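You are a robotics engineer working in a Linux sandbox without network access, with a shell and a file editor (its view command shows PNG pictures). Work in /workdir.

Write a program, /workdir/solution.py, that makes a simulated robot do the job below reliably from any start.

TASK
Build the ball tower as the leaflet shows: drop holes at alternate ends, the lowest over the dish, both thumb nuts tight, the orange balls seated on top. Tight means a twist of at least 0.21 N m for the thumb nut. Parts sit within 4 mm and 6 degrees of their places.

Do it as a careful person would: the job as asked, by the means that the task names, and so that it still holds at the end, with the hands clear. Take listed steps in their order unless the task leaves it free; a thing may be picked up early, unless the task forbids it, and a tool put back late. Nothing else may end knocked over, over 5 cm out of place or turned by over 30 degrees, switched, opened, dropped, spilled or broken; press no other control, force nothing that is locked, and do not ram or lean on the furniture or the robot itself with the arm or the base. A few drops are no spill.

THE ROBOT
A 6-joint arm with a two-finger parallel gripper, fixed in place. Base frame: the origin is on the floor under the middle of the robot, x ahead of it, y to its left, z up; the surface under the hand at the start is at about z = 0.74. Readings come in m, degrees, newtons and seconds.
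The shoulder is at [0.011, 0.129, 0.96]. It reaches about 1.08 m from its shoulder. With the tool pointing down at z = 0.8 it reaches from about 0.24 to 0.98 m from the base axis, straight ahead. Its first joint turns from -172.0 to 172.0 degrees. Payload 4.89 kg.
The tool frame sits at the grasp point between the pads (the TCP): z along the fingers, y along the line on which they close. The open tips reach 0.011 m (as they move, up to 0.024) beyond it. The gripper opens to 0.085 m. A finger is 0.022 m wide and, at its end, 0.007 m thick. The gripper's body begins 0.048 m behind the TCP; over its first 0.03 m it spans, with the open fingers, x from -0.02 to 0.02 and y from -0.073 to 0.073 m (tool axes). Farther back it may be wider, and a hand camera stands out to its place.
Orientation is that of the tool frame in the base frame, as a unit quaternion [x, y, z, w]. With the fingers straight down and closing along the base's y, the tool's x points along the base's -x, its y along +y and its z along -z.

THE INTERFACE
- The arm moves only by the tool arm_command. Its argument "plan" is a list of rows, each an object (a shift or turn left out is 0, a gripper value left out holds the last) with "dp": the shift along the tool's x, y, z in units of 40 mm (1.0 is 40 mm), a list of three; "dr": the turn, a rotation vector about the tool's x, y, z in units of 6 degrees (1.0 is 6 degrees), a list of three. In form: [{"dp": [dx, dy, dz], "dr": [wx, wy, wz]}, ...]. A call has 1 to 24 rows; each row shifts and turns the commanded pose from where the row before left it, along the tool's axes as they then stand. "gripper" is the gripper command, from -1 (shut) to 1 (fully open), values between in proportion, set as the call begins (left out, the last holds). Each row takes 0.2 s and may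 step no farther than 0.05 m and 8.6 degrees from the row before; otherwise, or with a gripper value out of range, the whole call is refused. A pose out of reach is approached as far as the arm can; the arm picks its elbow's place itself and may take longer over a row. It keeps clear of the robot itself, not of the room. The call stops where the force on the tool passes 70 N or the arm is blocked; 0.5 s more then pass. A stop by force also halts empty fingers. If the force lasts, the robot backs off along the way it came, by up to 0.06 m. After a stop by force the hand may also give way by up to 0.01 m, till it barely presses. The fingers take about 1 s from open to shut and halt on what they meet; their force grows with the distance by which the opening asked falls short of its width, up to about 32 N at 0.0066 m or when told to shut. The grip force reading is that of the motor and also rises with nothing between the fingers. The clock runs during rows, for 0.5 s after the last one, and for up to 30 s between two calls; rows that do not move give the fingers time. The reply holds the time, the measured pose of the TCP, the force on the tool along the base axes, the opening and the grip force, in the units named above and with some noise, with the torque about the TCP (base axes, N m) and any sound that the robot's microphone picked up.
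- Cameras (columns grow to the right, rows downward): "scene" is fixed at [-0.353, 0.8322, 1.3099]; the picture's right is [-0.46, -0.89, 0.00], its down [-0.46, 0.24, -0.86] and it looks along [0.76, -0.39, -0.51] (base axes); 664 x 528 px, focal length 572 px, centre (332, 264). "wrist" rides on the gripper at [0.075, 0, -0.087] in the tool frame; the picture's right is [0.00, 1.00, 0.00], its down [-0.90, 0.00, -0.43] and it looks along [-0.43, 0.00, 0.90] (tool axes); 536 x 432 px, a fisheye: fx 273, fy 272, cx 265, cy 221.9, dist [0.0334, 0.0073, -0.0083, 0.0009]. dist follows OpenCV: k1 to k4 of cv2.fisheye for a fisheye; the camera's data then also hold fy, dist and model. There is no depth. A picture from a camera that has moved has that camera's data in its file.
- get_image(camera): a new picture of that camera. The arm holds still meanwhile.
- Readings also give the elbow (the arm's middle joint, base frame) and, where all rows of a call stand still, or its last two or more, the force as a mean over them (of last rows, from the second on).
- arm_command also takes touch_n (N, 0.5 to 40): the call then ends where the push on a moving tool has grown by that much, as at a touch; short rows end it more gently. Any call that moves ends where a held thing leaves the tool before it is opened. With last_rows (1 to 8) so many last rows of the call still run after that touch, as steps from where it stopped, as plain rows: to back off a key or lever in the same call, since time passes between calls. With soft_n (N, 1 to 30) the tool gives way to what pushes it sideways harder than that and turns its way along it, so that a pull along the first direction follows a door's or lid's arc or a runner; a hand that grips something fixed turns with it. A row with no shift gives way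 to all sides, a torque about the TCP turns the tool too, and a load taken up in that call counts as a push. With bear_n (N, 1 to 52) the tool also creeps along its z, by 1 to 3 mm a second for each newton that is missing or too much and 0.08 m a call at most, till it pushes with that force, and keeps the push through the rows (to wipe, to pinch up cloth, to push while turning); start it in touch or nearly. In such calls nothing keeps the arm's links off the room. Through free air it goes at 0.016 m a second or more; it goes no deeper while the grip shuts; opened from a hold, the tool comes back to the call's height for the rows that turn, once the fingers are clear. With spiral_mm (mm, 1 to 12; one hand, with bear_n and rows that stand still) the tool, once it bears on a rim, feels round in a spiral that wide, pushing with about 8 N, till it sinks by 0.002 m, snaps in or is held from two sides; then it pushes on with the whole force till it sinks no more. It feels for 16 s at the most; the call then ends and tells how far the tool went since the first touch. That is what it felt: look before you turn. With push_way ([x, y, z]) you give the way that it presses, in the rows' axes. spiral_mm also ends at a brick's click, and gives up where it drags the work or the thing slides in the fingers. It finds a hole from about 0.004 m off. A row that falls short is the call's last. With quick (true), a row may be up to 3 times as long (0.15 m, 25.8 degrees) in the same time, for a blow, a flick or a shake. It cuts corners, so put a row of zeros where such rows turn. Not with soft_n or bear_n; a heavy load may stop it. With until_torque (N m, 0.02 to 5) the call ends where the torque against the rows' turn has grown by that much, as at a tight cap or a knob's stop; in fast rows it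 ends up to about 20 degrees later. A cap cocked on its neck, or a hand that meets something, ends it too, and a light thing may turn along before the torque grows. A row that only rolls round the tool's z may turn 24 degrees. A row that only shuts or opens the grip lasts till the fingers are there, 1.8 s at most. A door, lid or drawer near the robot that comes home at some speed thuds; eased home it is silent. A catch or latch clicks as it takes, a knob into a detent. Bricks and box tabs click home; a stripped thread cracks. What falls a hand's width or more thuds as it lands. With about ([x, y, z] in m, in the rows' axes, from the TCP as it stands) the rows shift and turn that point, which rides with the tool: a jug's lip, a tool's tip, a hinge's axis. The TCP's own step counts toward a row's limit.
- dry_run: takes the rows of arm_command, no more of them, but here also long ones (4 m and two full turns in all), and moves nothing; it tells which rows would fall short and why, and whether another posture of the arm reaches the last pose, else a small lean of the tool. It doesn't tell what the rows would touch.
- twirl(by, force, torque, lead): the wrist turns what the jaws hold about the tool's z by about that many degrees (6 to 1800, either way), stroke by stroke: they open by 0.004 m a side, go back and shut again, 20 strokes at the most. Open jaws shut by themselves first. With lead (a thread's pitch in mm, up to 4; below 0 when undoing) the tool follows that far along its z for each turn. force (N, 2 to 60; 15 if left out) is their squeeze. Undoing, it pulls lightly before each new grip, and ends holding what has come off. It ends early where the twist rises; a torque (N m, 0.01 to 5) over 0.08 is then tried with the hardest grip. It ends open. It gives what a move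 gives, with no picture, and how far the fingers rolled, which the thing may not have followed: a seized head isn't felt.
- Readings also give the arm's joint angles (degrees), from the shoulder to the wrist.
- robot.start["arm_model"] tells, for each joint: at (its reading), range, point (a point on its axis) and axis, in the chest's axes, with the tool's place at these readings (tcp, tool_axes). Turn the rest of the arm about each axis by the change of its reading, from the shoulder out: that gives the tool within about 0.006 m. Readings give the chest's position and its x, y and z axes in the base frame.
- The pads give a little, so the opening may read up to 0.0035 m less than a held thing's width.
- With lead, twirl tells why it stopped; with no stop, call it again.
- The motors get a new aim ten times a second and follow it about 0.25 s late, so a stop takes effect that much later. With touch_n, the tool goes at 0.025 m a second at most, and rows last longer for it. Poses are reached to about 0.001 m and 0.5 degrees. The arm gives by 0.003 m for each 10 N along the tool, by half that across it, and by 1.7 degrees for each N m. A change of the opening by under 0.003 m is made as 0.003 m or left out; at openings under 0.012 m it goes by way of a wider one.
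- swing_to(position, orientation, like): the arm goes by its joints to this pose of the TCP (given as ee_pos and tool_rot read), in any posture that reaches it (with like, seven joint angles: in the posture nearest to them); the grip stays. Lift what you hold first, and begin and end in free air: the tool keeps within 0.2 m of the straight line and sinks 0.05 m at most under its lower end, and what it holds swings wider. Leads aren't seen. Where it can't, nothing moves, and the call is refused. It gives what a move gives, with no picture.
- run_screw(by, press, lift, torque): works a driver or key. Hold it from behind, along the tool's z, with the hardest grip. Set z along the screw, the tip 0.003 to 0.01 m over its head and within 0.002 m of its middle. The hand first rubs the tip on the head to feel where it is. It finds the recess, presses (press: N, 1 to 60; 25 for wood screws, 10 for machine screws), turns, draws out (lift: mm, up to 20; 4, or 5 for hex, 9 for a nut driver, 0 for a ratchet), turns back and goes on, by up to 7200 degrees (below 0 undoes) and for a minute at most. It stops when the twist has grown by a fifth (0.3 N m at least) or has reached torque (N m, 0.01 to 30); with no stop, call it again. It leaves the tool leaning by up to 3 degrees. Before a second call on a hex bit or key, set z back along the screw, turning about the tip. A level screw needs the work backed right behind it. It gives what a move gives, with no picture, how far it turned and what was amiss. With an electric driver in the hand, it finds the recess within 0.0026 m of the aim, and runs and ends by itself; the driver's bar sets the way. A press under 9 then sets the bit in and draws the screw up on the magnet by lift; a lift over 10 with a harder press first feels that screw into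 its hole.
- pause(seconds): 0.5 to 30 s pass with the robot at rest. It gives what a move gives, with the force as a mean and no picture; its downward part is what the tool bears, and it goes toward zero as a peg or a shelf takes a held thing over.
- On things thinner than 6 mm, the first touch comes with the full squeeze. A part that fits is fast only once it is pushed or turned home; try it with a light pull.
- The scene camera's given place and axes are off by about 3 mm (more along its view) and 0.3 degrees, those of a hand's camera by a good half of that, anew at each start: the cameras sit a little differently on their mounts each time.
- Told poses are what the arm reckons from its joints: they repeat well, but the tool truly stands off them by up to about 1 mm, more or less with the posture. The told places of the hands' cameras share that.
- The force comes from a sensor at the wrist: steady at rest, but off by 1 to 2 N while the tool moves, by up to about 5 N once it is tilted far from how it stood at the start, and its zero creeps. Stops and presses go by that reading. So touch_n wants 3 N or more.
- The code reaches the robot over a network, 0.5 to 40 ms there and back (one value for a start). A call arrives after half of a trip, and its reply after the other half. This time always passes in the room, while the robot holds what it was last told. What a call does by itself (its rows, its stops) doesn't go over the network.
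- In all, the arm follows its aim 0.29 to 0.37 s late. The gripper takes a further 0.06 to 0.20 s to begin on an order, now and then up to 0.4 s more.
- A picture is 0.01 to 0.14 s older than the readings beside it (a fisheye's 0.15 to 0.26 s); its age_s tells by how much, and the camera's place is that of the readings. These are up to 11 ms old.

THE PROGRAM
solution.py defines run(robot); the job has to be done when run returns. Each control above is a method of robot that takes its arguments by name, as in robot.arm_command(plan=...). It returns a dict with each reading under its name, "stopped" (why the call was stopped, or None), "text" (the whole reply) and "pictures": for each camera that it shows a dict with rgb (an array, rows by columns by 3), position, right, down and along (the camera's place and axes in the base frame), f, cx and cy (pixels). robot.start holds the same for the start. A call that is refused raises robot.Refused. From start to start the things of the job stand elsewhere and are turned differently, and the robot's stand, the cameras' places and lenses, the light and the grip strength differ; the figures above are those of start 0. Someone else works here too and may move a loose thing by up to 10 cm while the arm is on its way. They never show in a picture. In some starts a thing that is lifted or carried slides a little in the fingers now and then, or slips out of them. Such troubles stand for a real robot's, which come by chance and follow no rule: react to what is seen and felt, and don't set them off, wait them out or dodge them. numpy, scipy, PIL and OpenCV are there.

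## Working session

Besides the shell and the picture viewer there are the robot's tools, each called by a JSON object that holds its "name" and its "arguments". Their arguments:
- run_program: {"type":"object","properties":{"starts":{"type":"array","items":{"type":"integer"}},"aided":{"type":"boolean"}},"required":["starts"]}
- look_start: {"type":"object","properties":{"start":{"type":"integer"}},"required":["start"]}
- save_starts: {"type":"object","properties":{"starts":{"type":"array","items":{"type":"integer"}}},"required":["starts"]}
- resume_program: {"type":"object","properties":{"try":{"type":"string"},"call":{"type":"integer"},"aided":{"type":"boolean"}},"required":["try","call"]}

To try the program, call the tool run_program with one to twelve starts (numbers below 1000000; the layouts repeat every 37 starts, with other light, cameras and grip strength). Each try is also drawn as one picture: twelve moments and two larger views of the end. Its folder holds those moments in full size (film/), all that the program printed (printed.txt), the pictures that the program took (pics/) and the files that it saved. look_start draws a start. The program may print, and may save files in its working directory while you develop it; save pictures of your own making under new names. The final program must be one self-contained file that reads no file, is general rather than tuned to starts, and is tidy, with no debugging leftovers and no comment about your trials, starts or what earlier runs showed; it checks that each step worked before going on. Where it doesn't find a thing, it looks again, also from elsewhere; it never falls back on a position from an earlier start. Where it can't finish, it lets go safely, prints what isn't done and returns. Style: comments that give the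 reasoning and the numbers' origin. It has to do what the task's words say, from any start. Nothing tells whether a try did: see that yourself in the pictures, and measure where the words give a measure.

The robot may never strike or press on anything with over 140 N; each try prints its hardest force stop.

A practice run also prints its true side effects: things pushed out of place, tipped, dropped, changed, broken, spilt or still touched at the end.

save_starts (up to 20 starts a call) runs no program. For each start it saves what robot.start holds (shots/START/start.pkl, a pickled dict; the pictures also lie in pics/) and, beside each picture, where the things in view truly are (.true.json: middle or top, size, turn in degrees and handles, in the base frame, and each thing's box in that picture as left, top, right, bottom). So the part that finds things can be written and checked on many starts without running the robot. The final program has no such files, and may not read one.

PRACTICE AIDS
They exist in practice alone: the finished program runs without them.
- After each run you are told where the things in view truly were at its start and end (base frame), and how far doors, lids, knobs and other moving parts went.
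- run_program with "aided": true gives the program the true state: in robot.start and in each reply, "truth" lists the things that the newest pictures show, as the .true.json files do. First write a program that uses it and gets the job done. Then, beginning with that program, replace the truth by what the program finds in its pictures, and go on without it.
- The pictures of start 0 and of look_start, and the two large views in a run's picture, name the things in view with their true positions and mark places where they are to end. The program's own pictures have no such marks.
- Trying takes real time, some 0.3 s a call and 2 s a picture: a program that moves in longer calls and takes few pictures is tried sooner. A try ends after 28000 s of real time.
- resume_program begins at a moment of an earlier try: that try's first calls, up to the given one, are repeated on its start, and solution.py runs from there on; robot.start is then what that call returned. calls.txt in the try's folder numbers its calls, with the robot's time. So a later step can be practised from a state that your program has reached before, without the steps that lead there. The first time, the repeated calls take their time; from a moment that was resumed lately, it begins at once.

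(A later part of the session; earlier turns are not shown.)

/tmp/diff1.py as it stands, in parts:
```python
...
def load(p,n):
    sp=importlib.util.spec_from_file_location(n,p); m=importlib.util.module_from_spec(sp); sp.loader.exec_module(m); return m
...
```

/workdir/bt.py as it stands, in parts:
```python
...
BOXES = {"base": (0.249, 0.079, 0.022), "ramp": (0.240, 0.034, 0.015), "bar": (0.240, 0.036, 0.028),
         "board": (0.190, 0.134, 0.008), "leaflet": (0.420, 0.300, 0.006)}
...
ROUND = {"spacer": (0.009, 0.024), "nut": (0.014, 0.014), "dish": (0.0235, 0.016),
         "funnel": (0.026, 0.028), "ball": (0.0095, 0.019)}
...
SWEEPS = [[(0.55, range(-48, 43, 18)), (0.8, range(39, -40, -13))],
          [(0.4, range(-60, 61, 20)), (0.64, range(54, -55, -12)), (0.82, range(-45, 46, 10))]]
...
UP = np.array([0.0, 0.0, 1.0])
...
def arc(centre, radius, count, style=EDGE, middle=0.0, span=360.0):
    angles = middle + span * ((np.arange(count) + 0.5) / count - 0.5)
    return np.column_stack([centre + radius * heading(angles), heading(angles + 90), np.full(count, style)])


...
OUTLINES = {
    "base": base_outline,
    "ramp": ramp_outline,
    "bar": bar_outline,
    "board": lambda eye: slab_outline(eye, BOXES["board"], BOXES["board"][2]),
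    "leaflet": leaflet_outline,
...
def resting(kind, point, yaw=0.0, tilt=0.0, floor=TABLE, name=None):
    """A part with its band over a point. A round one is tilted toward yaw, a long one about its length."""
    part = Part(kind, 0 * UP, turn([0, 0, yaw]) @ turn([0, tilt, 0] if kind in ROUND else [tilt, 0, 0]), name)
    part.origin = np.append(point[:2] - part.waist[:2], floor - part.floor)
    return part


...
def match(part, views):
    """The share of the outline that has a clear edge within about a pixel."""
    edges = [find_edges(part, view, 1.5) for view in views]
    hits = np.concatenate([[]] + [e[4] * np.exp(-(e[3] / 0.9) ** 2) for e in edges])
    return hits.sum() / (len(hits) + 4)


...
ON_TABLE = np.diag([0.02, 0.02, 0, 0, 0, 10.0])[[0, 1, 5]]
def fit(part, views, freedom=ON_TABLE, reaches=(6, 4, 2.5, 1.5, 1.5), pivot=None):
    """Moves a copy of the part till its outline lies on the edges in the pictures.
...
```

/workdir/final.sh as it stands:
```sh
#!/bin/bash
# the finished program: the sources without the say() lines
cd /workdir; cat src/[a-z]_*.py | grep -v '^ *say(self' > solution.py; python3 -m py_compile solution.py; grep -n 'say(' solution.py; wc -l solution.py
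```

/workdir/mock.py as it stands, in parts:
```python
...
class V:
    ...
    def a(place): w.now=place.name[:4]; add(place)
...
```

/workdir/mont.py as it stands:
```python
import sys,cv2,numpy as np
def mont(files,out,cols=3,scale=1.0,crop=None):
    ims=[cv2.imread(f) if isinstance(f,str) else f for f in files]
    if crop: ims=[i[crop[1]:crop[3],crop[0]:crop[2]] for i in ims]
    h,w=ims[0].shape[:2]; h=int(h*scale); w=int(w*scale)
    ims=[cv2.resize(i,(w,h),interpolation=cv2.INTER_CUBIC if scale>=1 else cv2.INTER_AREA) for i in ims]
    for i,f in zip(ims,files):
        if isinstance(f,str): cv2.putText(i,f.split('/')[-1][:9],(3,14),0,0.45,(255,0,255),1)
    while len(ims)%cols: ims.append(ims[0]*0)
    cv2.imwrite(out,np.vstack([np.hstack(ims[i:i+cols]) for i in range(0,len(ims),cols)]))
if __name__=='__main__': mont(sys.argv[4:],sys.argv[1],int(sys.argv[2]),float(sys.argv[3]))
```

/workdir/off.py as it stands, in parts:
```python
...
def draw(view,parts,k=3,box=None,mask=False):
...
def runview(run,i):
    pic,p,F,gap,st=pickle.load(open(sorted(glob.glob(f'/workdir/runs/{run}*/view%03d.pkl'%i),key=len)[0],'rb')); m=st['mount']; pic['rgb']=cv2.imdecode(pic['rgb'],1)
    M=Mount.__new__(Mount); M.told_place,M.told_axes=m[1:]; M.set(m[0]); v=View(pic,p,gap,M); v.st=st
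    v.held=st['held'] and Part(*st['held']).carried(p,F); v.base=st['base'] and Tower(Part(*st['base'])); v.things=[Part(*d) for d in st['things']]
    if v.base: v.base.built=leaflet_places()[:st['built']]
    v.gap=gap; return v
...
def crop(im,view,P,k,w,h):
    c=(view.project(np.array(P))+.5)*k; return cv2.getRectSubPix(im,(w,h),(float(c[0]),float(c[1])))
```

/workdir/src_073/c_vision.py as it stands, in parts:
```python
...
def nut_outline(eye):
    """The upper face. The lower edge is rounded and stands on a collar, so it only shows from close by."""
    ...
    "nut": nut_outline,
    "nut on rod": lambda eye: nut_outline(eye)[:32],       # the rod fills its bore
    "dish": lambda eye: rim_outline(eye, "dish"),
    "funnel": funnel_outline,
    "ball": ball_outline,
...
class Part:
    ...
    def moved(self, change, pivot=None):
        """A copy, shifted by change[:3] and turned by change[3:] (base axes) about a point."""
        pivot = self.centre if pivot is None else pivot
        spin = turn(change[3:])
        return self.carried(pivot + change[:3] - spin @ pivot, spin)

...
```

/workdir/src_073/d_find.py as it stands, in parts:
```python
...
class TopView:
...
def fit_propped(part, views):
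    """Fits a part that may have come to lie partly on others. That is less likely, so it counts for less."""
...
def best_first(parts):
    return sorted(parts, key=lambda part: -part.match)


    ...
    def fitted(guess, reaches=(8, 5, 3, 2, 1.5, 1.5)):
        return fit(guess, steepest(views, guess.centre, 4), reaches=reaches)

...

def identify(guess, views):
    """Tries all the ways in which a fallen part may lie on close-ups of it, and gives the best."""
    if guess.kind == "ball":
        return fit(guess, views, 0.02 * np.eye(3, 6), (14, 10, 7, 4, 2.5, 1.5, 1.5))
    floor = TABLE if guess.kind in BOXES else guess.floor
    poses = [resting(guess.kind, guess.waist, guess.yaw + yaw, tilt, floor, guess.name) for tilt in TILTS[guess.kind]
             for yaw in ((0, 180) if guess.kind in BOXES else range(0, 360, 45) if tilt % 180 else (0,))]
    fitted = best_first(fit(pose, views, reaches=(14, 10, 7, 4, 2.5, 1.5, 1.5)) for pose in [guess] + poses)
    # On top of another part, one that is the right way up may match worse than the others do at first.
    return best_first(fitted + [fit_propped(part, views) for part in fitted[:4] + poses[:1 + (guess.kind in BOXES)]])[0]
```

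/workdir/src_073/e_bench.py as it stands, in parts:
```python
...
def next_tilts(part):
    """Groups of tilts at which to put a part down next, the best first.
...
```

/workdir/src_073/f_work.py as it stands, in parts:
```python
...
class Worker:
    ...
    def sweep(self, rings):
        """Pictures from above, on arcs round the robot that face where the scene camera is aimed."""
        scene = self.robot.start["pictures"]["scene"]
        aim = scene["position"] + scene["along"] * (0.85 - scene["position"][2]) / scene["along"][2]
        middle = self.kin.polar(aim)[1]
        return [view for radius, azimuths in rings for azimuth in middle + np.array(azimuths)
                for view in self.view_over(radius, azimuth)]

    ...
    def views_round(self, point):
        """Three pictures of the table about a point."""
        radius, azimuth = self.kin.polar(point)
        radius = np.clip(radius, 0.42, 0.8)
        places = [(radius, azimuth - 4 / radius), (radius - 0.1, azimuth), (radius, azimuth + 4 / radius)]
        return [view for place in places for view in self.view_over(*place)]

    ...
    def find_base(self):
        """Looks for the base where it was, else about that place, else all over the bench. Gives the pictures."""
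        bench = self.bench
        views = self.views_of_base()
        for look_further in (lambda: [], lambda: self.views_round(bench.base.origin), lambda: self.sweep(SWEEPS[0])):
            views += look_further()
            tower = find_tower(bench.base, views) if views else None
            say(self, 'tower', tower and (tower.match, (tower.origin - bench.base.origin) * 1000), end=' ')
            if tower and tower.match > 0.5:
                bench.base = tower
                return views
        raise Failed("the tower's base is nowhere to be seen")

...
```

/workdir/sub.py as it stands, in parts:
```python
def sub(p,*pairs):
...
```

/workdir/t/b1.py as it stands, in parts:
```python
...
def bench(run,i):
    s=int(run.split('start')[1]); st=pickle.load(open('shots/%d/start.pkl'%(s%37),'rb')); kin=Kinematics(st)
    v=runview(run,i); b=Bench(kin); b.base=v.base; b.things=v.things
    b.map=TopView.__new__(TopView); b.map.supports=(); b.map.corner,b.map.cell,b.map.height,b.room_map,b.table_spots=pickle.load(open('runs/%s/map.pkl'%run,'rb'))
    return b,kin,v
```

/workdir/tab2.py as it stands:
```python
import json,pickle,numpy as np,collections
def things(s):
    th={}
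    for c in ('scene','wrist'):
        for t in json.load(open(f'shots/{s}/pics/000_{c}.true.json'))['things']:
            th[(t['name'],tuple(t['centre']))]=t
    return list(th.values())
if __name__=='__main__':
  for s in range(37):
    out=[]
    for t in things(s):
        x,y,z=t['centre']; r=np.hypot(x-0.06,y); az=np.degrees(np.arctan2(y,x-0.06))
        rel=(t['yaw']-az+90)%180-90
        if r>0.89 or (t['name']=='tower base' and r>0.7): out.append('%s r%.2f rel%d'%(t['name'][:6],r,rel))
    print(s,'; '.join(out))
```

```bash
cd /workdir && cat > /tmp/n2.py <<'E'
import sys; sys.path.insert(0,'/workdir')
from off import *
OUTLINES['collar']=lambda eye: arc(0.014*UP,0.0074,32)
cases=[('074',(36,37,38),[.74463,.22451],'inv'),('074',(91,92,93),[.8334,.1122],'up'),('053_start107',(118,119,120,121),[.71636,.41674],'inv'),('053_start107',(127,128,129,130),[.7193,.27234],'up'),('074',(39,),[.74463,.22451],'inv'),('074',(94,),[.8334,.1122],'up')]
ims=[]
for run,idx,xy,lab in cases:
    V=[runview(run,i) for i in idx]
    print(run,lab,V[0].mount.error*[1000,1000,1000,1,1,1])
    for t in (0,180):
        p=fit(resting('nut',np.array(xy+[.747]),0,t),V,reaches=(14,10,7,4,2.5,1.5,1.5)); 
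        own=[fit(p,[v]) for v in V]
        print('  ',t,round(p.match,2),p.centre*1000,np.array([o.match for o in own]),end=' ')
        if not t:
            c=[]
            for o,v in zip(own,V):
                o.shape='collar'; c.append(fit(o,[v],ON_TABLE*0.05,(3,2,1.5)).match); c.append(match(o,[v]))
            print('collar',np.array(c[::2]),np.array(c[1::2]),end='')
            ims+=[crop(draw(v,[],3),v,p.centre,3,200,200) for v in V]
        print()
mont(ims,'v/a.png',8)
E
python3 /tmp/n2.py; cat rb.py | head -60
```

```text
074 inv [ 2.02 -0.25  0.46 -0.05  0.02 -0.01]
   0 0.49 [744.16 224.88 747.  ] [0.58 0.64 0.57] collar [0.45 0.39 0.48] [0.31 0.3  0.28]
   180 0.3 [744.57 225.13 747.  ] [0.58 0.6  0.65] 
074 up [ 2.02 -0.25  0.46 -0.05  0.02 -0.01]
   0 0.39 [833.8  112.23 747.  ] [0.66 0.65 0.63] collar [0.02 0.05 0.01] [0.   0.01 0.01]
   180 0.18 [834.19 112.07 747.  ] [0.28 0.32 0.26] 
053_start107 inv [ 0.65  1.64  0.59 -0.16 -0.22 -0.17]
   0 0.47 [716.3  416.78 747.  ] [0.62 0.57 0.49 0.35] collar [0.51 0.35 0.55 0.53] [0.35 0.27 0.48 0.47]
   180 0.59 [716.38 416.74 747.  ] [0.67 0.63 0.65 0.58] 
053_start107 up [ 0.65  1.64  0.59 -0.16 -0.22 -0.17]
   0 0.72 [719.29 272.34 747.  ] [0.7  0.7  0.78 0.67] collar [0.05 0.   0.09 0.04] [0.01 0.   0.09 0.04]
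   180 0.31 [719.28 272.59 747.  ] [0.34 0.27 0.35 0.36] 
074 inv [ 2.02 -0.25  0.46 -0.05  0.02 -0.01]
   0 0.56 [743.04 224.95 747.  ] [0.56] collar [0.39] [0.34]
   180 0.64 [745.49 225.02 747.  ] [0.64] 
074 up [ 2.02 -0.25  0.46 -0.05  0.02 -0.01]
   0 0.81 [834.27 112.15 747.  ] [0.82] collar [0.1] [0.]
   180 0.38 [836.83 111.98 747.  ] [0.39] 
"""offline: the worker's knowledge rebuilt from the pictures of a plain run"""
import json,os,sys,time,bt
from off import *
from mock import Fake
bt.say=lambda w,*a,end='\n': print(*[round(float(x),2) if isinstance(x,float) else x for x in a],end=end)
def numbers(d): return [int(os.path.basename(f)[:-10]) for f in sorted(glob.glob(d+'/pics/*_wrist.png'))]
def view(w,d,n,gap=OPEN):
    pic={k:np.array(v) if isinstance(v,list) else v for k,v in json.load(open(f'{d}/pics/{n:03d}_wrist.json')).items()}
    pic['rgb']=cv2.imread(f'{d}/pics/{n:03d}_wrist.png')[:,:,::-1].copy()
    F=camera_axes(pic)@w.mount.told_axes.T
    return View(pic,pic['position']-F@w.mount.told_place,gap,w.mount,w.bench)
def rebuild(d):
    s=int(d.split('start')[1]); st=pickle.load(open(f'shots/{s if os.path.exists("shots/%d"%s) else s%37}/start.pkl','rb')); r=Fake(st); w=Builder(r); r.w=w; w.now=''; N=numbers(d); b=w.bench
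    sweep=[view(w,d,n) for n in N[1:14]]; rolled=[view(w,d,n) for n in N[14:18]]; w.first=sweep+rolled
    if not os.path.exists(d+'/rb.pkl'):
        large=find({"leaflet":2,"base":1,"board":1,"ramp":4,"bar":1},sweep,[],agreeing=1); b.base=Tower(next(p for p in large if p.kind=='base'))
        calibrate([(p,steepest(sweep,p.centre,4)+steepest(rolled,p.centre,4)) for p in large if p.kind!='leaflet'],w.mount)
        b.base=fit(b.base,steepest(w.first,b.base.centre,4)); things=find({**KIT,"base":0,"leaflet":2,"board":1},w.first,[b.base])
        pickle.dump((w.mount.error,[(p.kind,p.origin,p.frame,p.name) for p in [b.base]+things]),open(d+'/rb.pkl','wb'))
    m,L=pickle.load(open(d+'/rb.pkl','rb')); w.mount.set(m); F=[Part(*x) for x in L]; b.base=Tower(F[0]); b.things=F[1:]; b.note_clutter(w.first); return w
```

View /workdir/v/a.png

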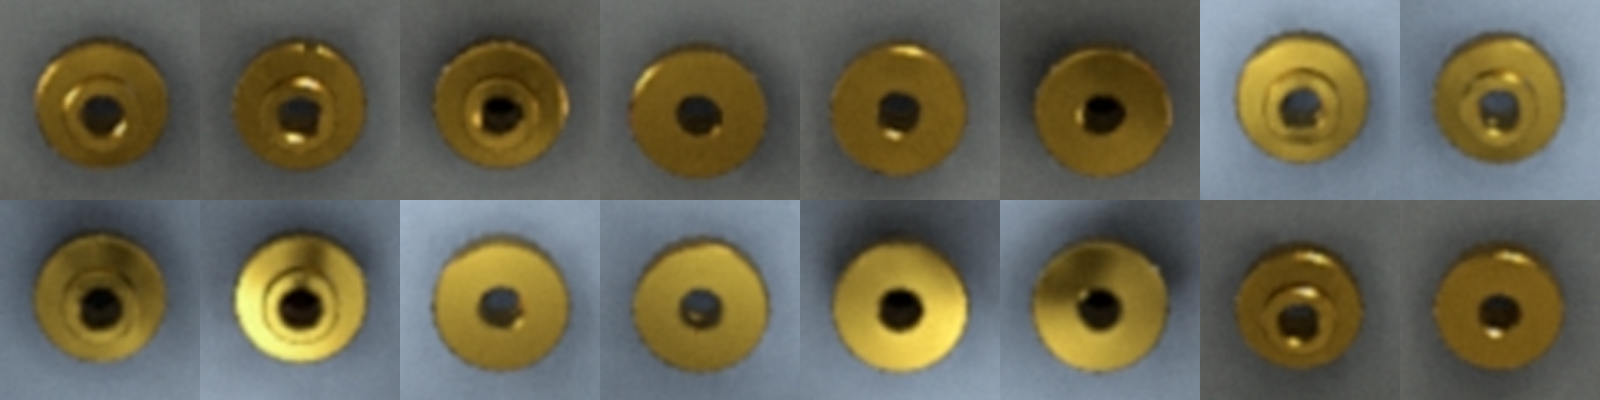

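```bash
cd /workdir && cat > /tmp/ed.py <<'E'
import sys; sys.path.insert(0,'/workdir')
from sub import sub
sub('src/c_vision.py',('''    "nut on rod": lambda eye: nut_outline(eye)[:32],       # the rod fills its bore
''','''    "nut on rod": lambda eye: nut_outline(eye)[:32],       # the rod fills its bore
    "collar": lambda eye: arc(ROUND["nut"][1] * UP, 0.0074, 32),       # of a nut that is upside down
'''))
sub('src/d_find.py',('''def identify(guess, views):
''','''def shows_collar(nut, views):
    """Whether a ring shows about the bore of a nut that seems upright. A plain face matches by 0.1 at most."""
    def ring_match(view):
        own = fit(nut, [view])
        own.shape = "collar"
        return fit(own, [view], 0.05 * ON_TABLE, (3, 2, 1.5)).match

    return np.median([ring_match(view) for view in views]) > 0.25


def identify(guess, views):
'''),('''    return best_first(fitted + [fit_propped(part, views) for part in fitted[:4] + poses[:1 + (guess.kind in BOXES)]])[0]
''','''    fitted += [fit_propped(part, views) for part in fitted[:4] + poses[:1 + (guess.kind in BOXES)]]
    best = best_first(fitted)[0]
    if best.kind == "nut" and not best.lying and shows_collar(best, views):
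        return best.moved(np.array([0, 0, 0, 180, 0, 0]))
    return best
'''))
sub('src/f_work.py',('''        for look_further in (lambda: [], lambda: self.views_round(bench.base.origin), lambda: self.sweep(SWEEPS[0])):
''','''        # Only when nothing better is to be seen anywhere will a faint match do.
        for least, look_further in ((0.5, lambda: []), (0.5, lambda: self.views_round(bench.base.origin)),
                                    (0.4, lambda: self.sweep(SWEEPS[0]))):
'''),('''tower.match > 0.5:''','''tower.match > least:'''))
E
python3 /tmp/ed.py && ./build.sh t/dev.py t/e9.py && cat > /tmp/n3.py <<'E'
import sys; sys.path.insert(0,'/workdir')
from off import *
cases=[('074',(36,37,38),[.74463,.22451],'inv'),('074',(91,92,93),[.8334,.1122],'up'),('053_start107',(118,119,120,121),[.71636,.41674],'inv'),('053_start107',(127,128,129,130),[.7193,.27234],'up'),('074',(23,24,25,26),[.58346,.59492],'42')]
for run,idx,xy,lab in cases:
    V=[runview(run,i) for i in idx]
    p=identify(resting('nut',np.array(xy+[.747]),0,0),V); print(run,lab,p.tilt,p.match,p.centre*1000,p.floor,p.lying, next_tilts(p) if p.lying else '')
E
python3 /tmp/n3.py; grep -n "def next_tilts" -B2 -A22 src/e_bench.py; grep -n "def round_grips" -A40 src/e_bench.py
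```

```text
074 inv 180.0 0.4873387892041747 [744.16 224.88 747.  ] 0.74 True [(90,), (np.float64(180.0),)]
074 up 1.4100981139586481 0.6649728784650953 [833.43 112.2  750.07] 0.7428854354075999 False 
053_start107 inv 180.0 0.593149042344336 [716.38 416.74 747.  ] 0.74 True [(90,), (np.float64(180.0),)]
053_start107 up 0.0 0.7191455072004568 [719.29 272.34 747.  ] 0.74 False 
074 42 38.87350093606424 0.4674240661120954 [583.66 594.85 753.  ] 0.7429054186007575 True [(0,), (np.float64(38.87350093606424),)]
229-
230-
231:def next_tilts(part):
232-    """Groups of tilts at which to put a part down next, the best first.
233-
234-    Where the hand cannot stand a lying part up, or it is too hemmed in, it is first put down halfway: a
235-    round part on its side, a long one on an edge from which it tips flat. The bar would not stay on its
236-    legs that way, so it is tipped onto its back. One that is upside down may have to be moved as it is.
237-    """
238-    if not part.lying:
239-        return [(0,)]
240-    if part.kind in ROUND:
241-        return [(0,), (min(part.tilt, 90),)] if part.tilt < 135 else [(90,), (part.tilt,)]
242-    return [(0,), (180,) if abs(part.tilt) > 135 else (45, -45) if part.kind == "ramp" else (135, -135)]
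243-
244-
245-def loose_grips(part, tilt):
246-    """Grips that are only good for putting a part down elsewhere, at this tilt."""
247-    if part.kind in ROUND:
248-        return round_grips(part, tilt) + (rough_grips(part) if abs(part.tilt - tilt) < 5 else [])
249-    return long_grips(part, range(-50, 51, 10), (0, 0.03, -0.03, 0.06, -0.06, 0.09, -0.09))
250-
251-
252-def end_grips(part):
253-    """Grips on a long part's end, with the fingers pointing in along it."""
156:def round_grips(part, tilt):
157-    """Grips across the band of a round part that is to be put down at this tilt. To stand it up, the hand
158-    leans by half the change toward the end that is to be the top, and then as far the other way."""
159-    axis, change, grips = part.frame[:, 2], abs(part.tilt - tilt), []
160-    width, bite = part.band[0], 0.0015 if part.lying else BITE[part.kind]
161-    # It is the same all round, so one with its axis upright may count as tipped in any direction.
162-    ways = np.arange(0, 360, 15) if abs(axis[2]) > 0.996 else [bearing(axis)]
163-    ends = [(Part(part.kind, part.origin, turn([0, 0, way]) @ turn([0, part.tilt, 0]), part.name), way) for way in ways]
164-    ends += [(resting("spacer", part.centre, bearing(-axis), 90, part.floor), bearing(-axis))] * part.rolled
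165-    # The camera is in the way of leaning far to its side.
166-    leans = (-65, -58, -52, -45, -38, -30, -20, -10, 0, 10, 20, 26, 32, 38, 45, 52)
167-    for (end, way), side, lean in itertools.product(ends, (1, -1)[:1 + part.lying], leans):
168-        if leans[0] <= lean - side * change <= leans[-1]:
169-            # A spacer is taken nearer its top.
170-            spot = end.at(0, 0, (end.band[2] + 0.003 * part.rolled) * part.lying)
171-            cost = abs(abs(lean + change / 13) - change / 2) / 15
172-            grips += [Grip(end, spot, hand_frame(way + 90 - 90 * side, lean), width, bite, width + play,
173-                           cost + (play < 0.01)) for play in (0.016, 0.007)]
174-    return grips
175-
176-
177-def rough_grips(part):
178-    """Grips from any side, between its outermost points, on a round part that has rolled up against something."""
179-    rims = part.at(np.vstack([arc(z * UP, radius, 36)[:, :3] for radius, z in PROFILES[part.kind]]))
180-    grips = []
181-    for azimuth in range(0, 360, 15):
182-        along = rims @ heading(azimuth + 90)
183-        first, last = rims[along < along.min() + 0.001].mean(0), rims[along > along.max() - 0.001].mean(0)
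184-        askew = np.degrees(np.arccos(min(1, unit(last - first) @ heading(azimuth + 90))))
185-        middle = np.append((first + last)[:2] / 2, min(first[2], last[2]))
186-        # It may turn in the fingers till they hold it where it is thinnest.
187-        width, opening = min(part.height, part.band[0]), round(np.ptp(along) + 0.01, 3)
188-        grips += [Grip(part, middle + offset * heading(azimuth), hand_frame(azimuth, lean), width, 0.0015, opening,
189-                       4 + askew / 10 + abs(offset) / 0.005 + abs(lean) / 20)
190-                  for lean in (0, 20, -20, 40, -40) for offset in (0, 0.005, -0.005, 0.009, -0.009)]
191-    return grips
192-
193-
194-def long_grips(part, leans, offsets):
195-    """Grips across a long part however it lies, with the hand tipped sideways if need be."""
196-    width, thickness, height = part.band
```

```bash
cd /workdir && ./final.sh && awk 'length>120{print FILENAME": "FNR}' solution.py; cp solution.py final_076.py; rm -rf src_076; cp -r src src_076; python3 -m pyflakes solution.py 2>/dev/null | head; timeout 300 python3 mock.py 38 2>&1 | tail -3; cmp solution.py final_076.py
```

```text
2336 solution.py
38 L1 ok 1725s cpu14 low 20 mean 239 rest 121 max 188 bar(0,-18) down
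```

{"name": "run_program", "arguments": {"starts": [215,216,217,218,219]}}

```text
start 215: the program ran to its end; ended at 1040 s after 547 calls; force stops 0; side effects: none; picture: runs/076_start215/film.png
truly, at the start (base frame, m): tower base middle [0.273, -0.494, 0.851], turned 82.0 degrees; catch dish middle [0.648, -0.473, 0.748], turned -28.0 degrees; metal spacer middle [0.699, -0.377, 0.752], turned 19.0 degrees; metal spacer middle [0.397, -0.647, 0.752], turned 62.0 degrees; red tower ramp middle [0.122, -0.804, 0.747], turned -140.0 degrees; metal spacer middle [0.267, -0.3, 0.752], turned -62.0 degrees; metal spacer middle [0.564, -0.449, 0.752], turned -121.0 degrees; yellow tower ramp middle [0.381, -0.971, 0.747], turned 38.0 degrees; metal spacer middle [0.339, -0.655, 0.752], turned -165.0 degrees; metal spacer middle [0.497, -0.519, 0.752], turned 44.0 degrees; green tower ramp middle [-0.07, -0.663, 0.747], turned 122.0 degrees; metal spacer middle [0.432, -0.676, 0.752], turned 53.0 degrees; metal spacer middle [0.791, -0.486, 0.752], turned 160.0 degrees; blue tower ramp middle [0.239, -0.773, 0.747], turned -135.0 degrees; top bar middle [0.304, -0.908, 0.754], turned 62.0 degrees; orange ball middle [0.653, -0.391, 0.749], turned 153.0 degrees
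truly, at the end (base frame, m): tower base middle [0.338, -0.51, 0.851], turned 126.0 degrees; catch dish middle [0.298, -0.455, 0.769], turned 49.0 degrees; metal spacer middle [0.275, -0.423, 0.851], turned -37.0 degrees; metal spacer middle [0.403, -0.596, 0.851], turned 104.0 degrees; red tower ramp middle [0.338, -0.509, 0.792], turned 126.0 degrees; metal spacer middle [0.402, -0.597, 0.773], turned -5.0 degrees; metal spacer middle [0.274, -0.423, 0.773], turned -117.0 degrees; yellow tower ramp middle [0.338, -0.509, 0.831], turned -54.0 degrees; metal spacer middle [0.274, -0.423, 0.812], turned -125.0 degrees; metal spacer middle [0.403, -0.596, 0.812], turned 96.0 degrees; green tower ramp middle [0.339, -0.509, 0.87], turned 126.0 degrees; metal spacer middle [0.403, -0.596, 0.89], turned -132.0 degrees; metal spacer middle [0.274, -0.423, 0.89], turned 138.0 degrees; blue tower ramp middle [0.306, -0.525, 0.927], turned -72.0 degrees; top bar middle [0.304, -0.908, 0.754], turned 62.0 degrees; orange ball middle [0.653, -0.391, 0.749], turned 153.0 degrees
Trying again, since the dish is not where it was.
Trying again, since the blue is not in the fingers.
Stopped: no blue is to be seen. Not built in: blue, bar, nut, nut, ball, ball, funnel.

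start 216: the program ran to its end; ended at 1344 s after 473 calls; force stops 0; side effects: none; picture: runs/076_start216/film.png
truly, at the start (base frame, m): tower base middle [0.458, 0.31, 0.851], turned -132.0 degrees; catch dish middle [0.458, 0.724, 0.748], turned -105.0 degrees; metal spacer middle [0.455, 0.588, 0.76], turned -81.0 degrees; metal spacer middle [0.633, 0.382, 0.752], turned 143.0 degrees; red tower ramp middle [0.807, 0.092, 0.747], turned 129.0 degrees; metal spacer middle [0.506, 0.633, 0.752], turned 99.0 degrees; metal spacer middle [0.597, 0.262, 0.752], turned -156.0 degrees; yellow tower ramp middle [0.94, 0.215, 0.747], turned -47.0 degrees; metal spacer middle [0.387, 0.407, 0.752], turned -61.0 degrees; metal spacer middle [0.673, 0.312, 0.752], turned -126.0 degrees; green tower ramp middle [0.565, 0.094, 0.747], turned -51.0 degrees; metal spacer middle [0.453, 0.455, 0.76], turned -163.0 degrees; metal spacer middle [0.267, 0.534, 0.752], turned -100.0 degrees; blue tower ramp middle [0.867, 0.169, 0.747], turned 124.0 degrees; top bar middle [0.94, 0.45, 0.754], turned 78.0 degrees; orange ball middle [0.308, 0.485, 0.749], turned -3.0 degrees
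truly, at the end (base frame, m): tower base middle [0.458, 0.31, 0.851], turned -132.0 degrees; catch dish middle [0.413, 0.258, 0.769], turned -140.0 degrees; metal spacer middle [0.53, 0.391, 0.89], turned -76.0 degrees; metal spacer middle [0.386, 0.229, 0.851], turned 178.0 degrees; red tower ramp middle [0.458, 0.31, 0.792], turned -132.0 degrees; metal spacer middle [0.386, 0.23, 0.89], turned 82.0 degrees; metal spacer middle [0.53, 0.39, 0.812], turned -127.0 degrees; yellow tower ramp middle [0.458, 0.31, 0.831], turned 48.0 degrees; metal spacer middle [0.531, 0.39, 0.773], turned -59.0 degrees; metal spacer middle [0.531, 0.39, 0.851], turned -36.0 degrees; green tower ramp middle [0.458, 0.311, 0.87], turned -132.0 degrees; metal spacer middle [0.386, 0.229, 0.812], turned -180.0 degrees; metal spacer middle [0.386, 0.23, 0.773], turned -158.0 degrees; blue tower ramp middle [0.458, 0.31, 0.909], turned 48.0 degrees; top bar middle [0.458, 0.31, 0.93], turned -132.0 degrees; orange ball middle [0.473, 0.326, 0.951], turned 0.0 degrees
The tower is built.

start 217: the program ran to its end; ended at 1505 s after 534 calls; force stops 0; side effects: none; picture: runs/076_start217/film.png
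truly, at the start (base frame, m): tower base middle [0.468, 0.367, 0.851], turned -61.0 degrees; catch dish middle [0.452, 0.786, 0.748], turned -128.0 degrees; metal spacer middle [0.602, 0.553, 0.752], turned 38.0 degrees; metal spacer middle [0.634, 0.606, 0.752], turned -4.0 degrees; red tower ramp middle [0.786, 0.261, 0.747], turned -48.0 degrees; metal spacer middle [0.208, 0.761, 0.752], turned 174.0 degrees; metal spacer middle [0.677, 0.367, 0.752], turned 96.0 degrees; yellow tower ramp middle [0.836, 0.387, 0.747], turned -48.0 degrees; metal spacer middle [0.535, 0.752, 0.752], turned -111.0 degrees; metal spacer middle [0.284, 0.493, 0.752], turned 36.0 degrees; green tower ramp middle [0.607, 0.115, 0.747], turned 67.0 degrees; metal spacer middle [0.399, 0.853, 0.752], turned -141.0 degrees; metal spacer middle [0.607, 0.662, 0.752], turned 178.0 degrees; blue tower ramp middle [0.863, 0.273, 0.747], turned 135.0 degrees; top bar middle [0.897, 0.534, 0.754], turned -72.0 degrees; orange ball middle [0.284, 0.586, 0.749], turned -57.0 degrees
truly, at the end (base frame, m): tower base middle [0.468, 0.367, 0.851], turned -62.0 degrees; catch dish middle [0.501, 0.307, 0.769], turned -39.0 degrees; metal spacer middle [0.417, 0.462, 0.812], turned 72.0 degrees; metal spacer middle [0.416, 0.462, 0.851], turned -19.0 degrees; red tower ramp middle [0.467, 0.367, 0.792], turned -62.0 degrees; metal spacer middle [0.518, 0.272, 0.812], turned 139.0 degrees; metal spacer middle [0.519, 0.272, 0.773], turned 106.0 degrees; yellow tower ramp middle [0.468, 0.367, 0.831], turned 118.0 degrees; metal spacer middle [0.416, 0.461, 0.89], turned -117.0 degrees; metal spacer middle [0.416, 0.462, 0.773], turned 2.0 degrees; green tower ramp middle [0.468, 0.367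, 0.87], turned -61.0 degrees; metal spacer middle [0.519, 0.271, 0.89], turned 121.0 degrees; metal spacer middle [0.519, 0.272, 0.851], turned 142.0 degrees; blue tower ramp middle [0.468, 0.366, 0.909], turned 118.0 degrees; top bar middle [0.467, 0.367, 0.93], turned -62.0 degrees; orange ball middle [0.457, 0.386, 0.951], turned -45.0 degrees
The tower is built.

start 218: the program ran to its end; ended at 1427 s after 524 calls; force stops 0; side effects: none; picture: runs/076_start218/film.png
truly, at the start (base frame, m): tower base middle [0.46, 0.377, 0.851], turned -135.0 degrees; catch dish middle [0.337, 0.874, 0.748], turned -92.0 degrees; metal spacer middle [0.462, 0.575, 0.752], turned 84.0 degrees; metal spacer middle [0.489, 0.517, 0.752], turned 176.0 degrees; red tower ramp middle [0.688, 0.314, 0.747], turned -46.0 degrees; metal spacer middle [0.64, 0.613, 0.752], turned -76.0 degrees; metal spacer middle [0.475, 0.637, 0.752], turned -69.0 degrees; yellow tower ramp middle [0.812, 0.416, 0.747], turned -46.0 degrees; metal spacer middle [0.284, 0.563, 0.752], turned -95.0 degrees; metal spacer middle [0.373, 0.816, 0.752], turned -64.0 degrees; green tower ramp middle [0.644, 0.164, 0.747], turned -15.0 degrees; metal spacer middle [0.405, 0.848, 0.752], turned -10.0 degrees; metal spacer middle [0.289, 0.489, 0.752], turned -82.0 degrees; blue tower ramp middle [0.783, 0.355, 0.747], turned 135.0 degrees; top bar middle [0.945, 0.466, 0.754], turned -18.0 degrees; orange ball middle [0.212, 0.821, 0.749], turned 103.0 degrees
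truly, at the end (base frame, m): tower base middle [0.46, 0.377, 0.851], turned -135.0 degrees; catch dish middle [0.412, 0.328, 0.769], turned 44.0 degrees; metal spacer middle [0.385, 0.3, 0.812], turned 41.0 degrees; metal spacer middle [0.536, 0.454, 0.812], turned 103.0 degrees; red tower ramp middle [0.461, 0.378, 0.792], turned -135.0 degrees; metal spacer middle [0.384, 0.299, 0.851], turned -66.0 degrees; metal spacer middle [0.536, 0.453, 0.851], turned -144.0 degrees; yellow tower ramp middle [0.461, 0.377, 0.831], turned 45.0 degrees; metal spacer middle [0.384, 0.3, 0.773], turned -141.0 degrees; metal spacer middle [0.536, 0.453, 0.889], turned -77.0 degrees; green tower ramp middle [0.461, 0.377, 0.87], turned -135.0 degrees; metal spacer middle [0.384, 0.3, 0.889], turned -46.0 degrees; metal spacer middle [0.537, 0.453, 0.773], turned -135.0 degrees; blue tower ramp middle [0.46, 0.377, 0.909], turned 45.0 degrees; top bar middle [0.46, 0.377, 0.93], turned -135.0 degrees; orange ball middle [0.504, 0.421, 0.951], turned -31.0 degrees
The tower is built.

start 219: the program ran to its end; ended at 1526 s after 558 calls; force stops 0; side effects: none; picture: runs/076_start219/film.png
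truly, at the start (base frame, m): tower base middle [0.59, 0.429, 0.851], turned -41.0 degrees; catch dish middle [0.445, 0.835, 0.748], turned -170.0 degrees; metal spacer middle [0.458, 0.521, 0.752], turned -172.0 degrees; metal spacer middle [0.412, 0.369, 0.752], turned 118.0 degrees; red tower ramp middle [0.798, 0.231, 0.747], turned -49.0 degrees; metal spacer middle [0.391, 0.433, 0.752], turned 166.0 degrees; metal spacer middle [0.605, 0.298, 0.752], turned 52.0 degrees; yellow tower ramp middle [0.848, 0.392, 0.747], turned -43.0 degrees; metal spacer middle [0.237, 0.739, 0.752], turned 142.0 degrees; metal spacer middle [0.484, 0.374, 0.752], turned 152.0 degrees; green tower ramp middle [0.659, 0.131, 0.747], turned -47.0 degrees; metal spacer middle [0.387, 0.602, 0.76], turned 155.0 degrees; metal spacer middle [0.352, 0.784, 0.752], turned 46.0 degrees; blue tower ramp middle [1.014, 0.458, 0.747], turned -63.0 degrees; top bar middle [0.995, 0.339, 0.754], turned 138.0 degrees; orange ball middle [0.261, 0.62, 0.749], turned -30.0 degrees
truly, at the end (base frame, m): tower base middle [0.59, 0.429, 0.851], turned -41.0 degrees; catch dish middle [0.642, 0.384, 0.769], turned -32.0 degrees; metal spacer middle [0.508, 0.499, 0.851], turned 100.0 degrees; metal spacer middle [0.508, 0.499, 0.773], turned 115.0 degrees; red tower ramp middle [0.59, 0.429, 0.792], turned -41.0 degrees; metal spacer middle [0.671, 0.358, 0.812], turned 28.0 degrees; yellow tower ramp middle [0.591, 0.428, 0.831], turned 139.0 degrees; metal spacer middle [0.508, 0.499, 0.89], turned 104.0 degrees; metal spacer middle [0.509, 0.5, 0.812], turned -126.0 degrees; green tower ramp middle [0.59, 0.429, 0.87], turned -41.0 degrees; metal spacer middle [0.672, 0.358, 0.851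], turned 134.0 degrees; metal spacer middle [0.672, 0.357, 0.89], turned -23.0 degrees; blue tower ramp middle [0.59, 0.428, 0.909], turned 139.0 degrees; top bar middle [0.59, 0.428, 0.93], turned -41.0 degrees; orange ball middle [0.543, 0.469, 0.951], turned -131.0 degrees; orange ball middle [0.573, 0.443, 0.951], turned -164.0 degrees
Trying again, since the blue is not where it was.
The tower is built.
```

View /workdir/runs/076_start215/film.png

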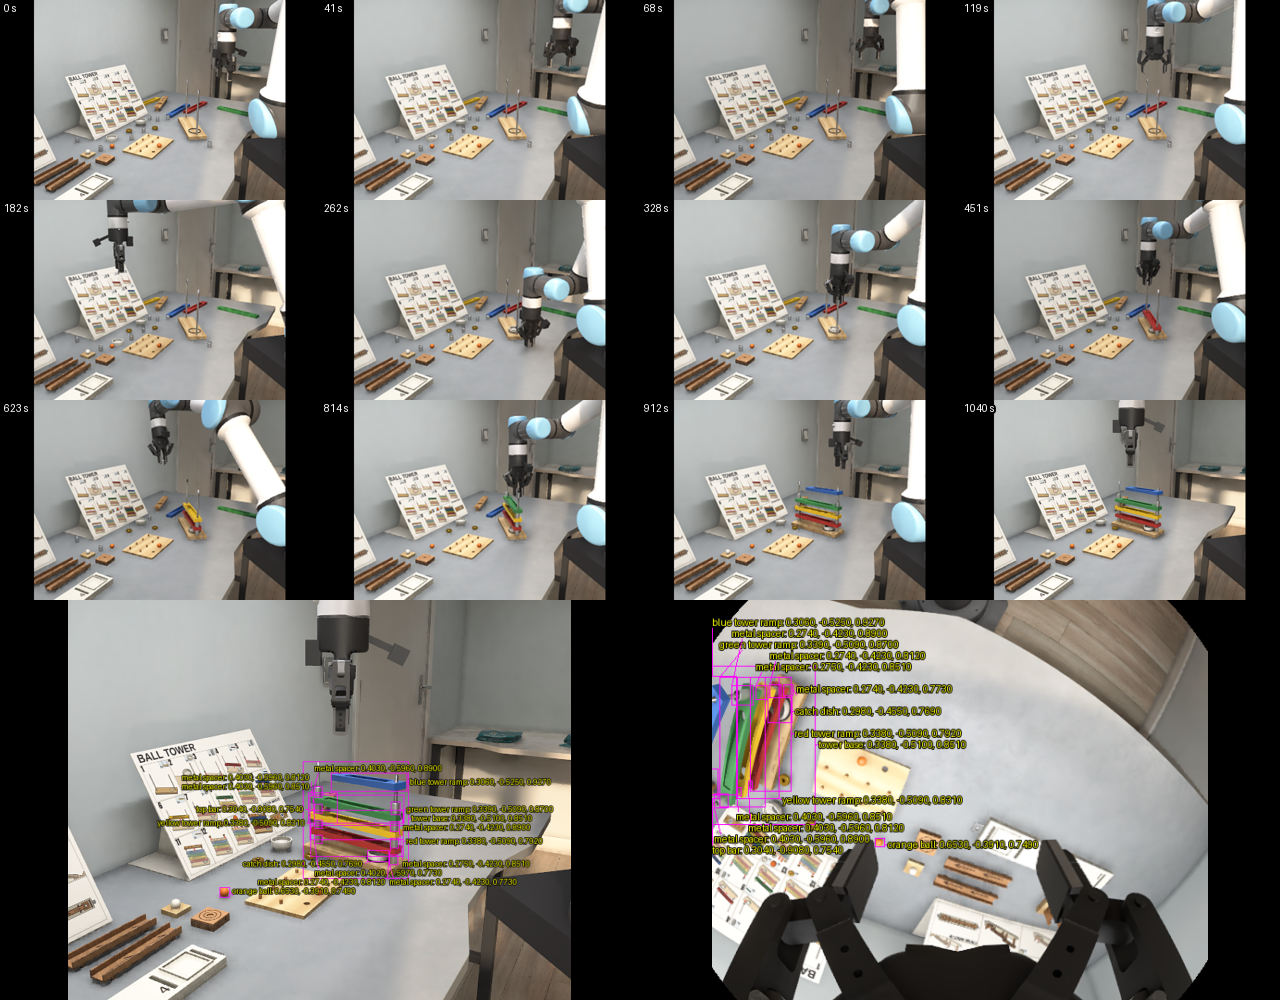

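```bash
cd /workdir; head -5 runs/076_start215/calls.txt | cut -c1-300; grep -n "" runs/076_start215/calls.txt | sed -n 355,450p | cut -c1-200; ls runs/076_start215/pics | tail -3; ls runs/076_start215 runs/076_start215/film; cat t/tile.py
```

```text
1 1.1 s arm_command
2 4.7 s arm_command
3 4.7 s get_image
4 7.1 s arm_command
5 7.1 s get_image
355:355 708.5 s get_image
356:356 710.5 s arm_command
357:357 710.5 s get_image
358:358 712.6 s arm_command
359:359 714.4 s arm_command
360:360 716.3 s arm_command
361:361 717.7 s arm_command
362:362 717.7 s get_image
363:363 719.5 s arm_command
364:364 723.8 s arm_command
365:365 728.0 s arm_command
366:366 731.4 s arm_command
367:367 734.8 s arm_command
368:368 736.7 s arm_command
369:369 739.7 s arm_command
370:370 739.7 s get_image
371:371 742.5 s arm_command
372:372 745.7 s arm_command
373:373 748.7 s arm_command
374:374 748.7 s get_image
375:375 751.8 s arm_command
376:376 753.8 s arm_command
377:377 756.0 s arm_command
378:378 756.0 s get_image
379:379 758.1 s arm_command
380:380 760.2 s arm_command
381:381 761.6 s arm_command
382:382 763.6 s arm_command
383:383 763.6 s get_image
384:384 765.4 s arm_command
385:385 767.2 s arm_command
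386:386 769.0 s arm_command
387:387 772.4 s arm_command
388:388 775.2 s arm_command
389:389 777.1 s arm_command
390:390 779.5 s arm_command
391:391 779.5 s get_image
392:392 784.4 s arm_command
393:393 787.6 s arm_command
394:394 791.5 s arm_command
395:395 791.5 s get_image
396:396 794.7 s arm_command
397:397 796.8 s arm_command
398:398 799.2 s arm_command
399:399 799.2 s get_image
400:400 801.4 s arm_command
401:401 805.1 s arm_command
402:402 807.1 s arm_command
403:403 807.1 s get_image
404:404 808.8 s arm_command
405:405 810.6 s arm_command
406:406 814.0 s arm_command
407:407 816.9 s arm_command
408:408 818.7 s arm_command
409:409 821.1 s arm_command
410:410 821.1 s get_image
411:411 824.1 s arm_command
412:412 827.3 s arm_command
413:413 830.3 s arm_command
414:414 830.3 s get_image
415:415 833.6 s arm_command
416:416 835.4 s arm_command
417:417 837.6 s arm_command
418:418 837.6 s get_image
419:419 839.9 s arm_command
420:420 842.0 s arm_command
421:421 843.6 s arm_command
422:422 845.6 s arm_command
423:423 845.6 s get_image
424:424 847.7 s arm_command
425:425 847.7 s get_image
426:426 849.8 s arm_command
427:427 851.6 s arm_command
428:428 853.5 s arm_command
429:429 855.3 s arm_command
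430:430 857.1 s arm_command
431:431 858.9 s arm_command
432:432 860.8 s arm_command
433:433 862.6 s arm_command
434:434 864.4 s arm_command
435:435 866.2 s arm_command
436:436 866.2 s get_image
437:437 867.9 s arm_command
438:438 868.9 s arm_command
439:439 870.0 s arm_command
440:440 870.0 s get_image
441:441 872.0 s arm_command
442:442 873.4 s arm_command
443:443 873.4 s get_image
444:444 874.5 s arm_command
445:445 874.5 s get_image
446:446 876.4 s arm_command
447:447 878.0 s arm_command
448:448 879.8 s arm_command
449:449 879.8 s get_image
450:450 880.8 s arm_command
595_wrist.png
597_wrist.json
597_wrist.png
runs/076_start215:
calls.txt
film
film.png
pics
printed.txt
solution.py

runs/076_start215/film:
00_0s.png
01_41s.png
02_68s.png
03_119s.png
04_182s.png
05_262s.png
06_328s.png
07_451s.png
08_623s.png
09_814s.png
10_912s.png
11_1040s.png
import sys,cv2,numpy as np
d=sys.argv[1]; tiles=[]
for n in sys.argv[2:]:
    t=cv2.imread(f'runs/{d}/pics/{int(n):03d}_wrist.png'); cv2.putText(t,n,(5,25),0,.8,(0,255,255),2); tiles.append(t)
while len(tiles)%3: tiles.append(np.zeros_like(tiles[0]))
cv2.imwrite('v/a.png',np.vstack([np.hstack(tiles[i:i+3]) for i in range(0,len(tiles),3)]))
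```

```bash
cd /workdir && sed -n 450,490p runs/076_start215/calls.txt | tr '\n' ';'; echo; python3 - <<'E'
import glob,json,os,numpy as np
d='runs/076_start215'
N=[int(os.path.basename(f)[:-10]) for f in sorted(glob.glob(d+'/pics/*_wrist.png'))]
calls=[l.split() for l in open(d+'/calls.txt') if 'get_image' in l]
print(len(N),len(calls))
j0=json.load(open(d+'/pics/000_wrist.json')); 
for n,c in zip(N[1:],calls):
    if 410<int(c[0])<480:
        j=json.load(open(f'{d}/pics/{n:03d}_wrist.json'))
        A=np.column_stack([j['right'],j['down'],j['along']]); told=np.column_stack([[0,1,0],[-.9,0,-.43],[-.43,0,.9]]); F=A@np.linalg.inv(told)
        p=np.array(j['position'])-F@[.075,0,-.087]
        print(n,c[:2],(p*1000).round(1),np.degrees(np.arcsin(F[2,:2])).round(1),round(np.degrees(np.arctan2(F[1,0],F[0,0])),1))
E
```

```text
450 880.8 s arm_command;451 881.8 s arm_command;452 883.4 s arm_command;453 884.6 s arm_command;454 888.7 s arm_command;455 888.7 s get_image;456 892.7 s arm_command;457 892.7 s get_image;458 896.8 s arm_command;459 896.8 s get_image;460 900.8 s arm_command;461 900.8 s get_image;462 912.1 s arm_command;463 915.4 s arm_command;464 915.4 s get_image;465 917.4 s arm_command;466 917.4 s get_image;467 919.5 s arm_command;468 919.5 s get_image;469 930.5 s arm_command;470 930.5 s get_image;471 932.6 s arm_command;472 932.6 s get_image;473 934.6 s arm_command;474 934.6 s get_image;475 940.1 s arm_command;476 940.1 s get_image;477 942.5 s arm_command;478 942.6 s get_image;479 945.0 s arm_command;480 945.0 s get_image;481 947.5 s arm_command;482 947.5 s get_image;483 950.3 s arm_command;484 950.3 s get_image;485 952.8 s arm_command;486 952.8 s get_image;487 955.2 s arm_command;488 955.2 s get_image;489 957.7 s arm_command;490 957.7 s get_image;
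161 160
463 ['414', '830.3'] [ 236.2 -773.6  825.3] [6.1 0.1] 45.0
467 ['418', '837.6'] [ 236.4 -774.3  824.1] [ 5.9 -0.4] 45.0
472 ['423', '845.6'] [ 316.  -501.9 1023.2] [ 4.7 -0.3] 81.8
474 ['425', '847.7'] [ 226.6 -487.9 1023.3] [ 5.2 -0.7] 81.2
486 ['436', '866.2'] [ 270.7 -494.9  986.1] [ 4.8 -0.4] 81.4
490 ['440', '870.0'] [ 271.  -494.8  976.7] [ 4.9 -0.4] 81.6
493 ['443', '873.4'] [ 271.2 -496.5  985.5] [ 9.5 -0.6] 81.6
495 ['445', '874.5'] [ 271.  -496.6  985.3] [ 9.5 -0.8] 81.5
499 ['449', '879.8'] [ 314.7 -504.2 1022.9] [13.7 -0.7] 81.6
505 ['455', '888.7'] [ 251.5 -490.9 1023.9] [ 0.4 -0.1] -8.5
507 ['457', '892.7'] [ 268.5 -514.3 1024.4] [-0.  -0.1] 81.4
509 ['459', '896.8'] [ 291.7 -497.5 1024.3] [ 0.1 -0.2] 171.5
511 ['461', '900.8'] [ 274.2 -473.6 1024.1] [0. 0.] -98.6
515 ['464', '915.4'] [ 206.2 -517.7 1059.1] [0.2 0.1] 106.1
517 ['466', '917.4'] [ 232.2 -402.2 1058.8] [-0.1  0.1] 112.8
519 ['468', '919.5'] [ 334.6 -462.  1059.1] [0. 0.] 121.1
521 ['470', '930.5'] [ 241.2 -530.3 1059.4] [0.3 0.1] 108.8
523 ['472', '932.6'] [ 262.3 -414.  1058.5] [-0.3 -0.2] 116.3
525 ['474', '934.6'] [ 367.3 -469.8 1058.9] [0.4 0.1] 123.1
527 ['476', '940.1'] [ 194.4 -532.5 1058.8] [ 0.1 -0.1] 104.4
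529 ['478', '942.6'] [ 353.3 -466.2 1059.8] [-0.   0.1] 121.8
```

```bash
cd /workdir && python3 t/tile.py 076_start215 472 474 486 490 493 495 499 505 507
```

```text
(no output)
```

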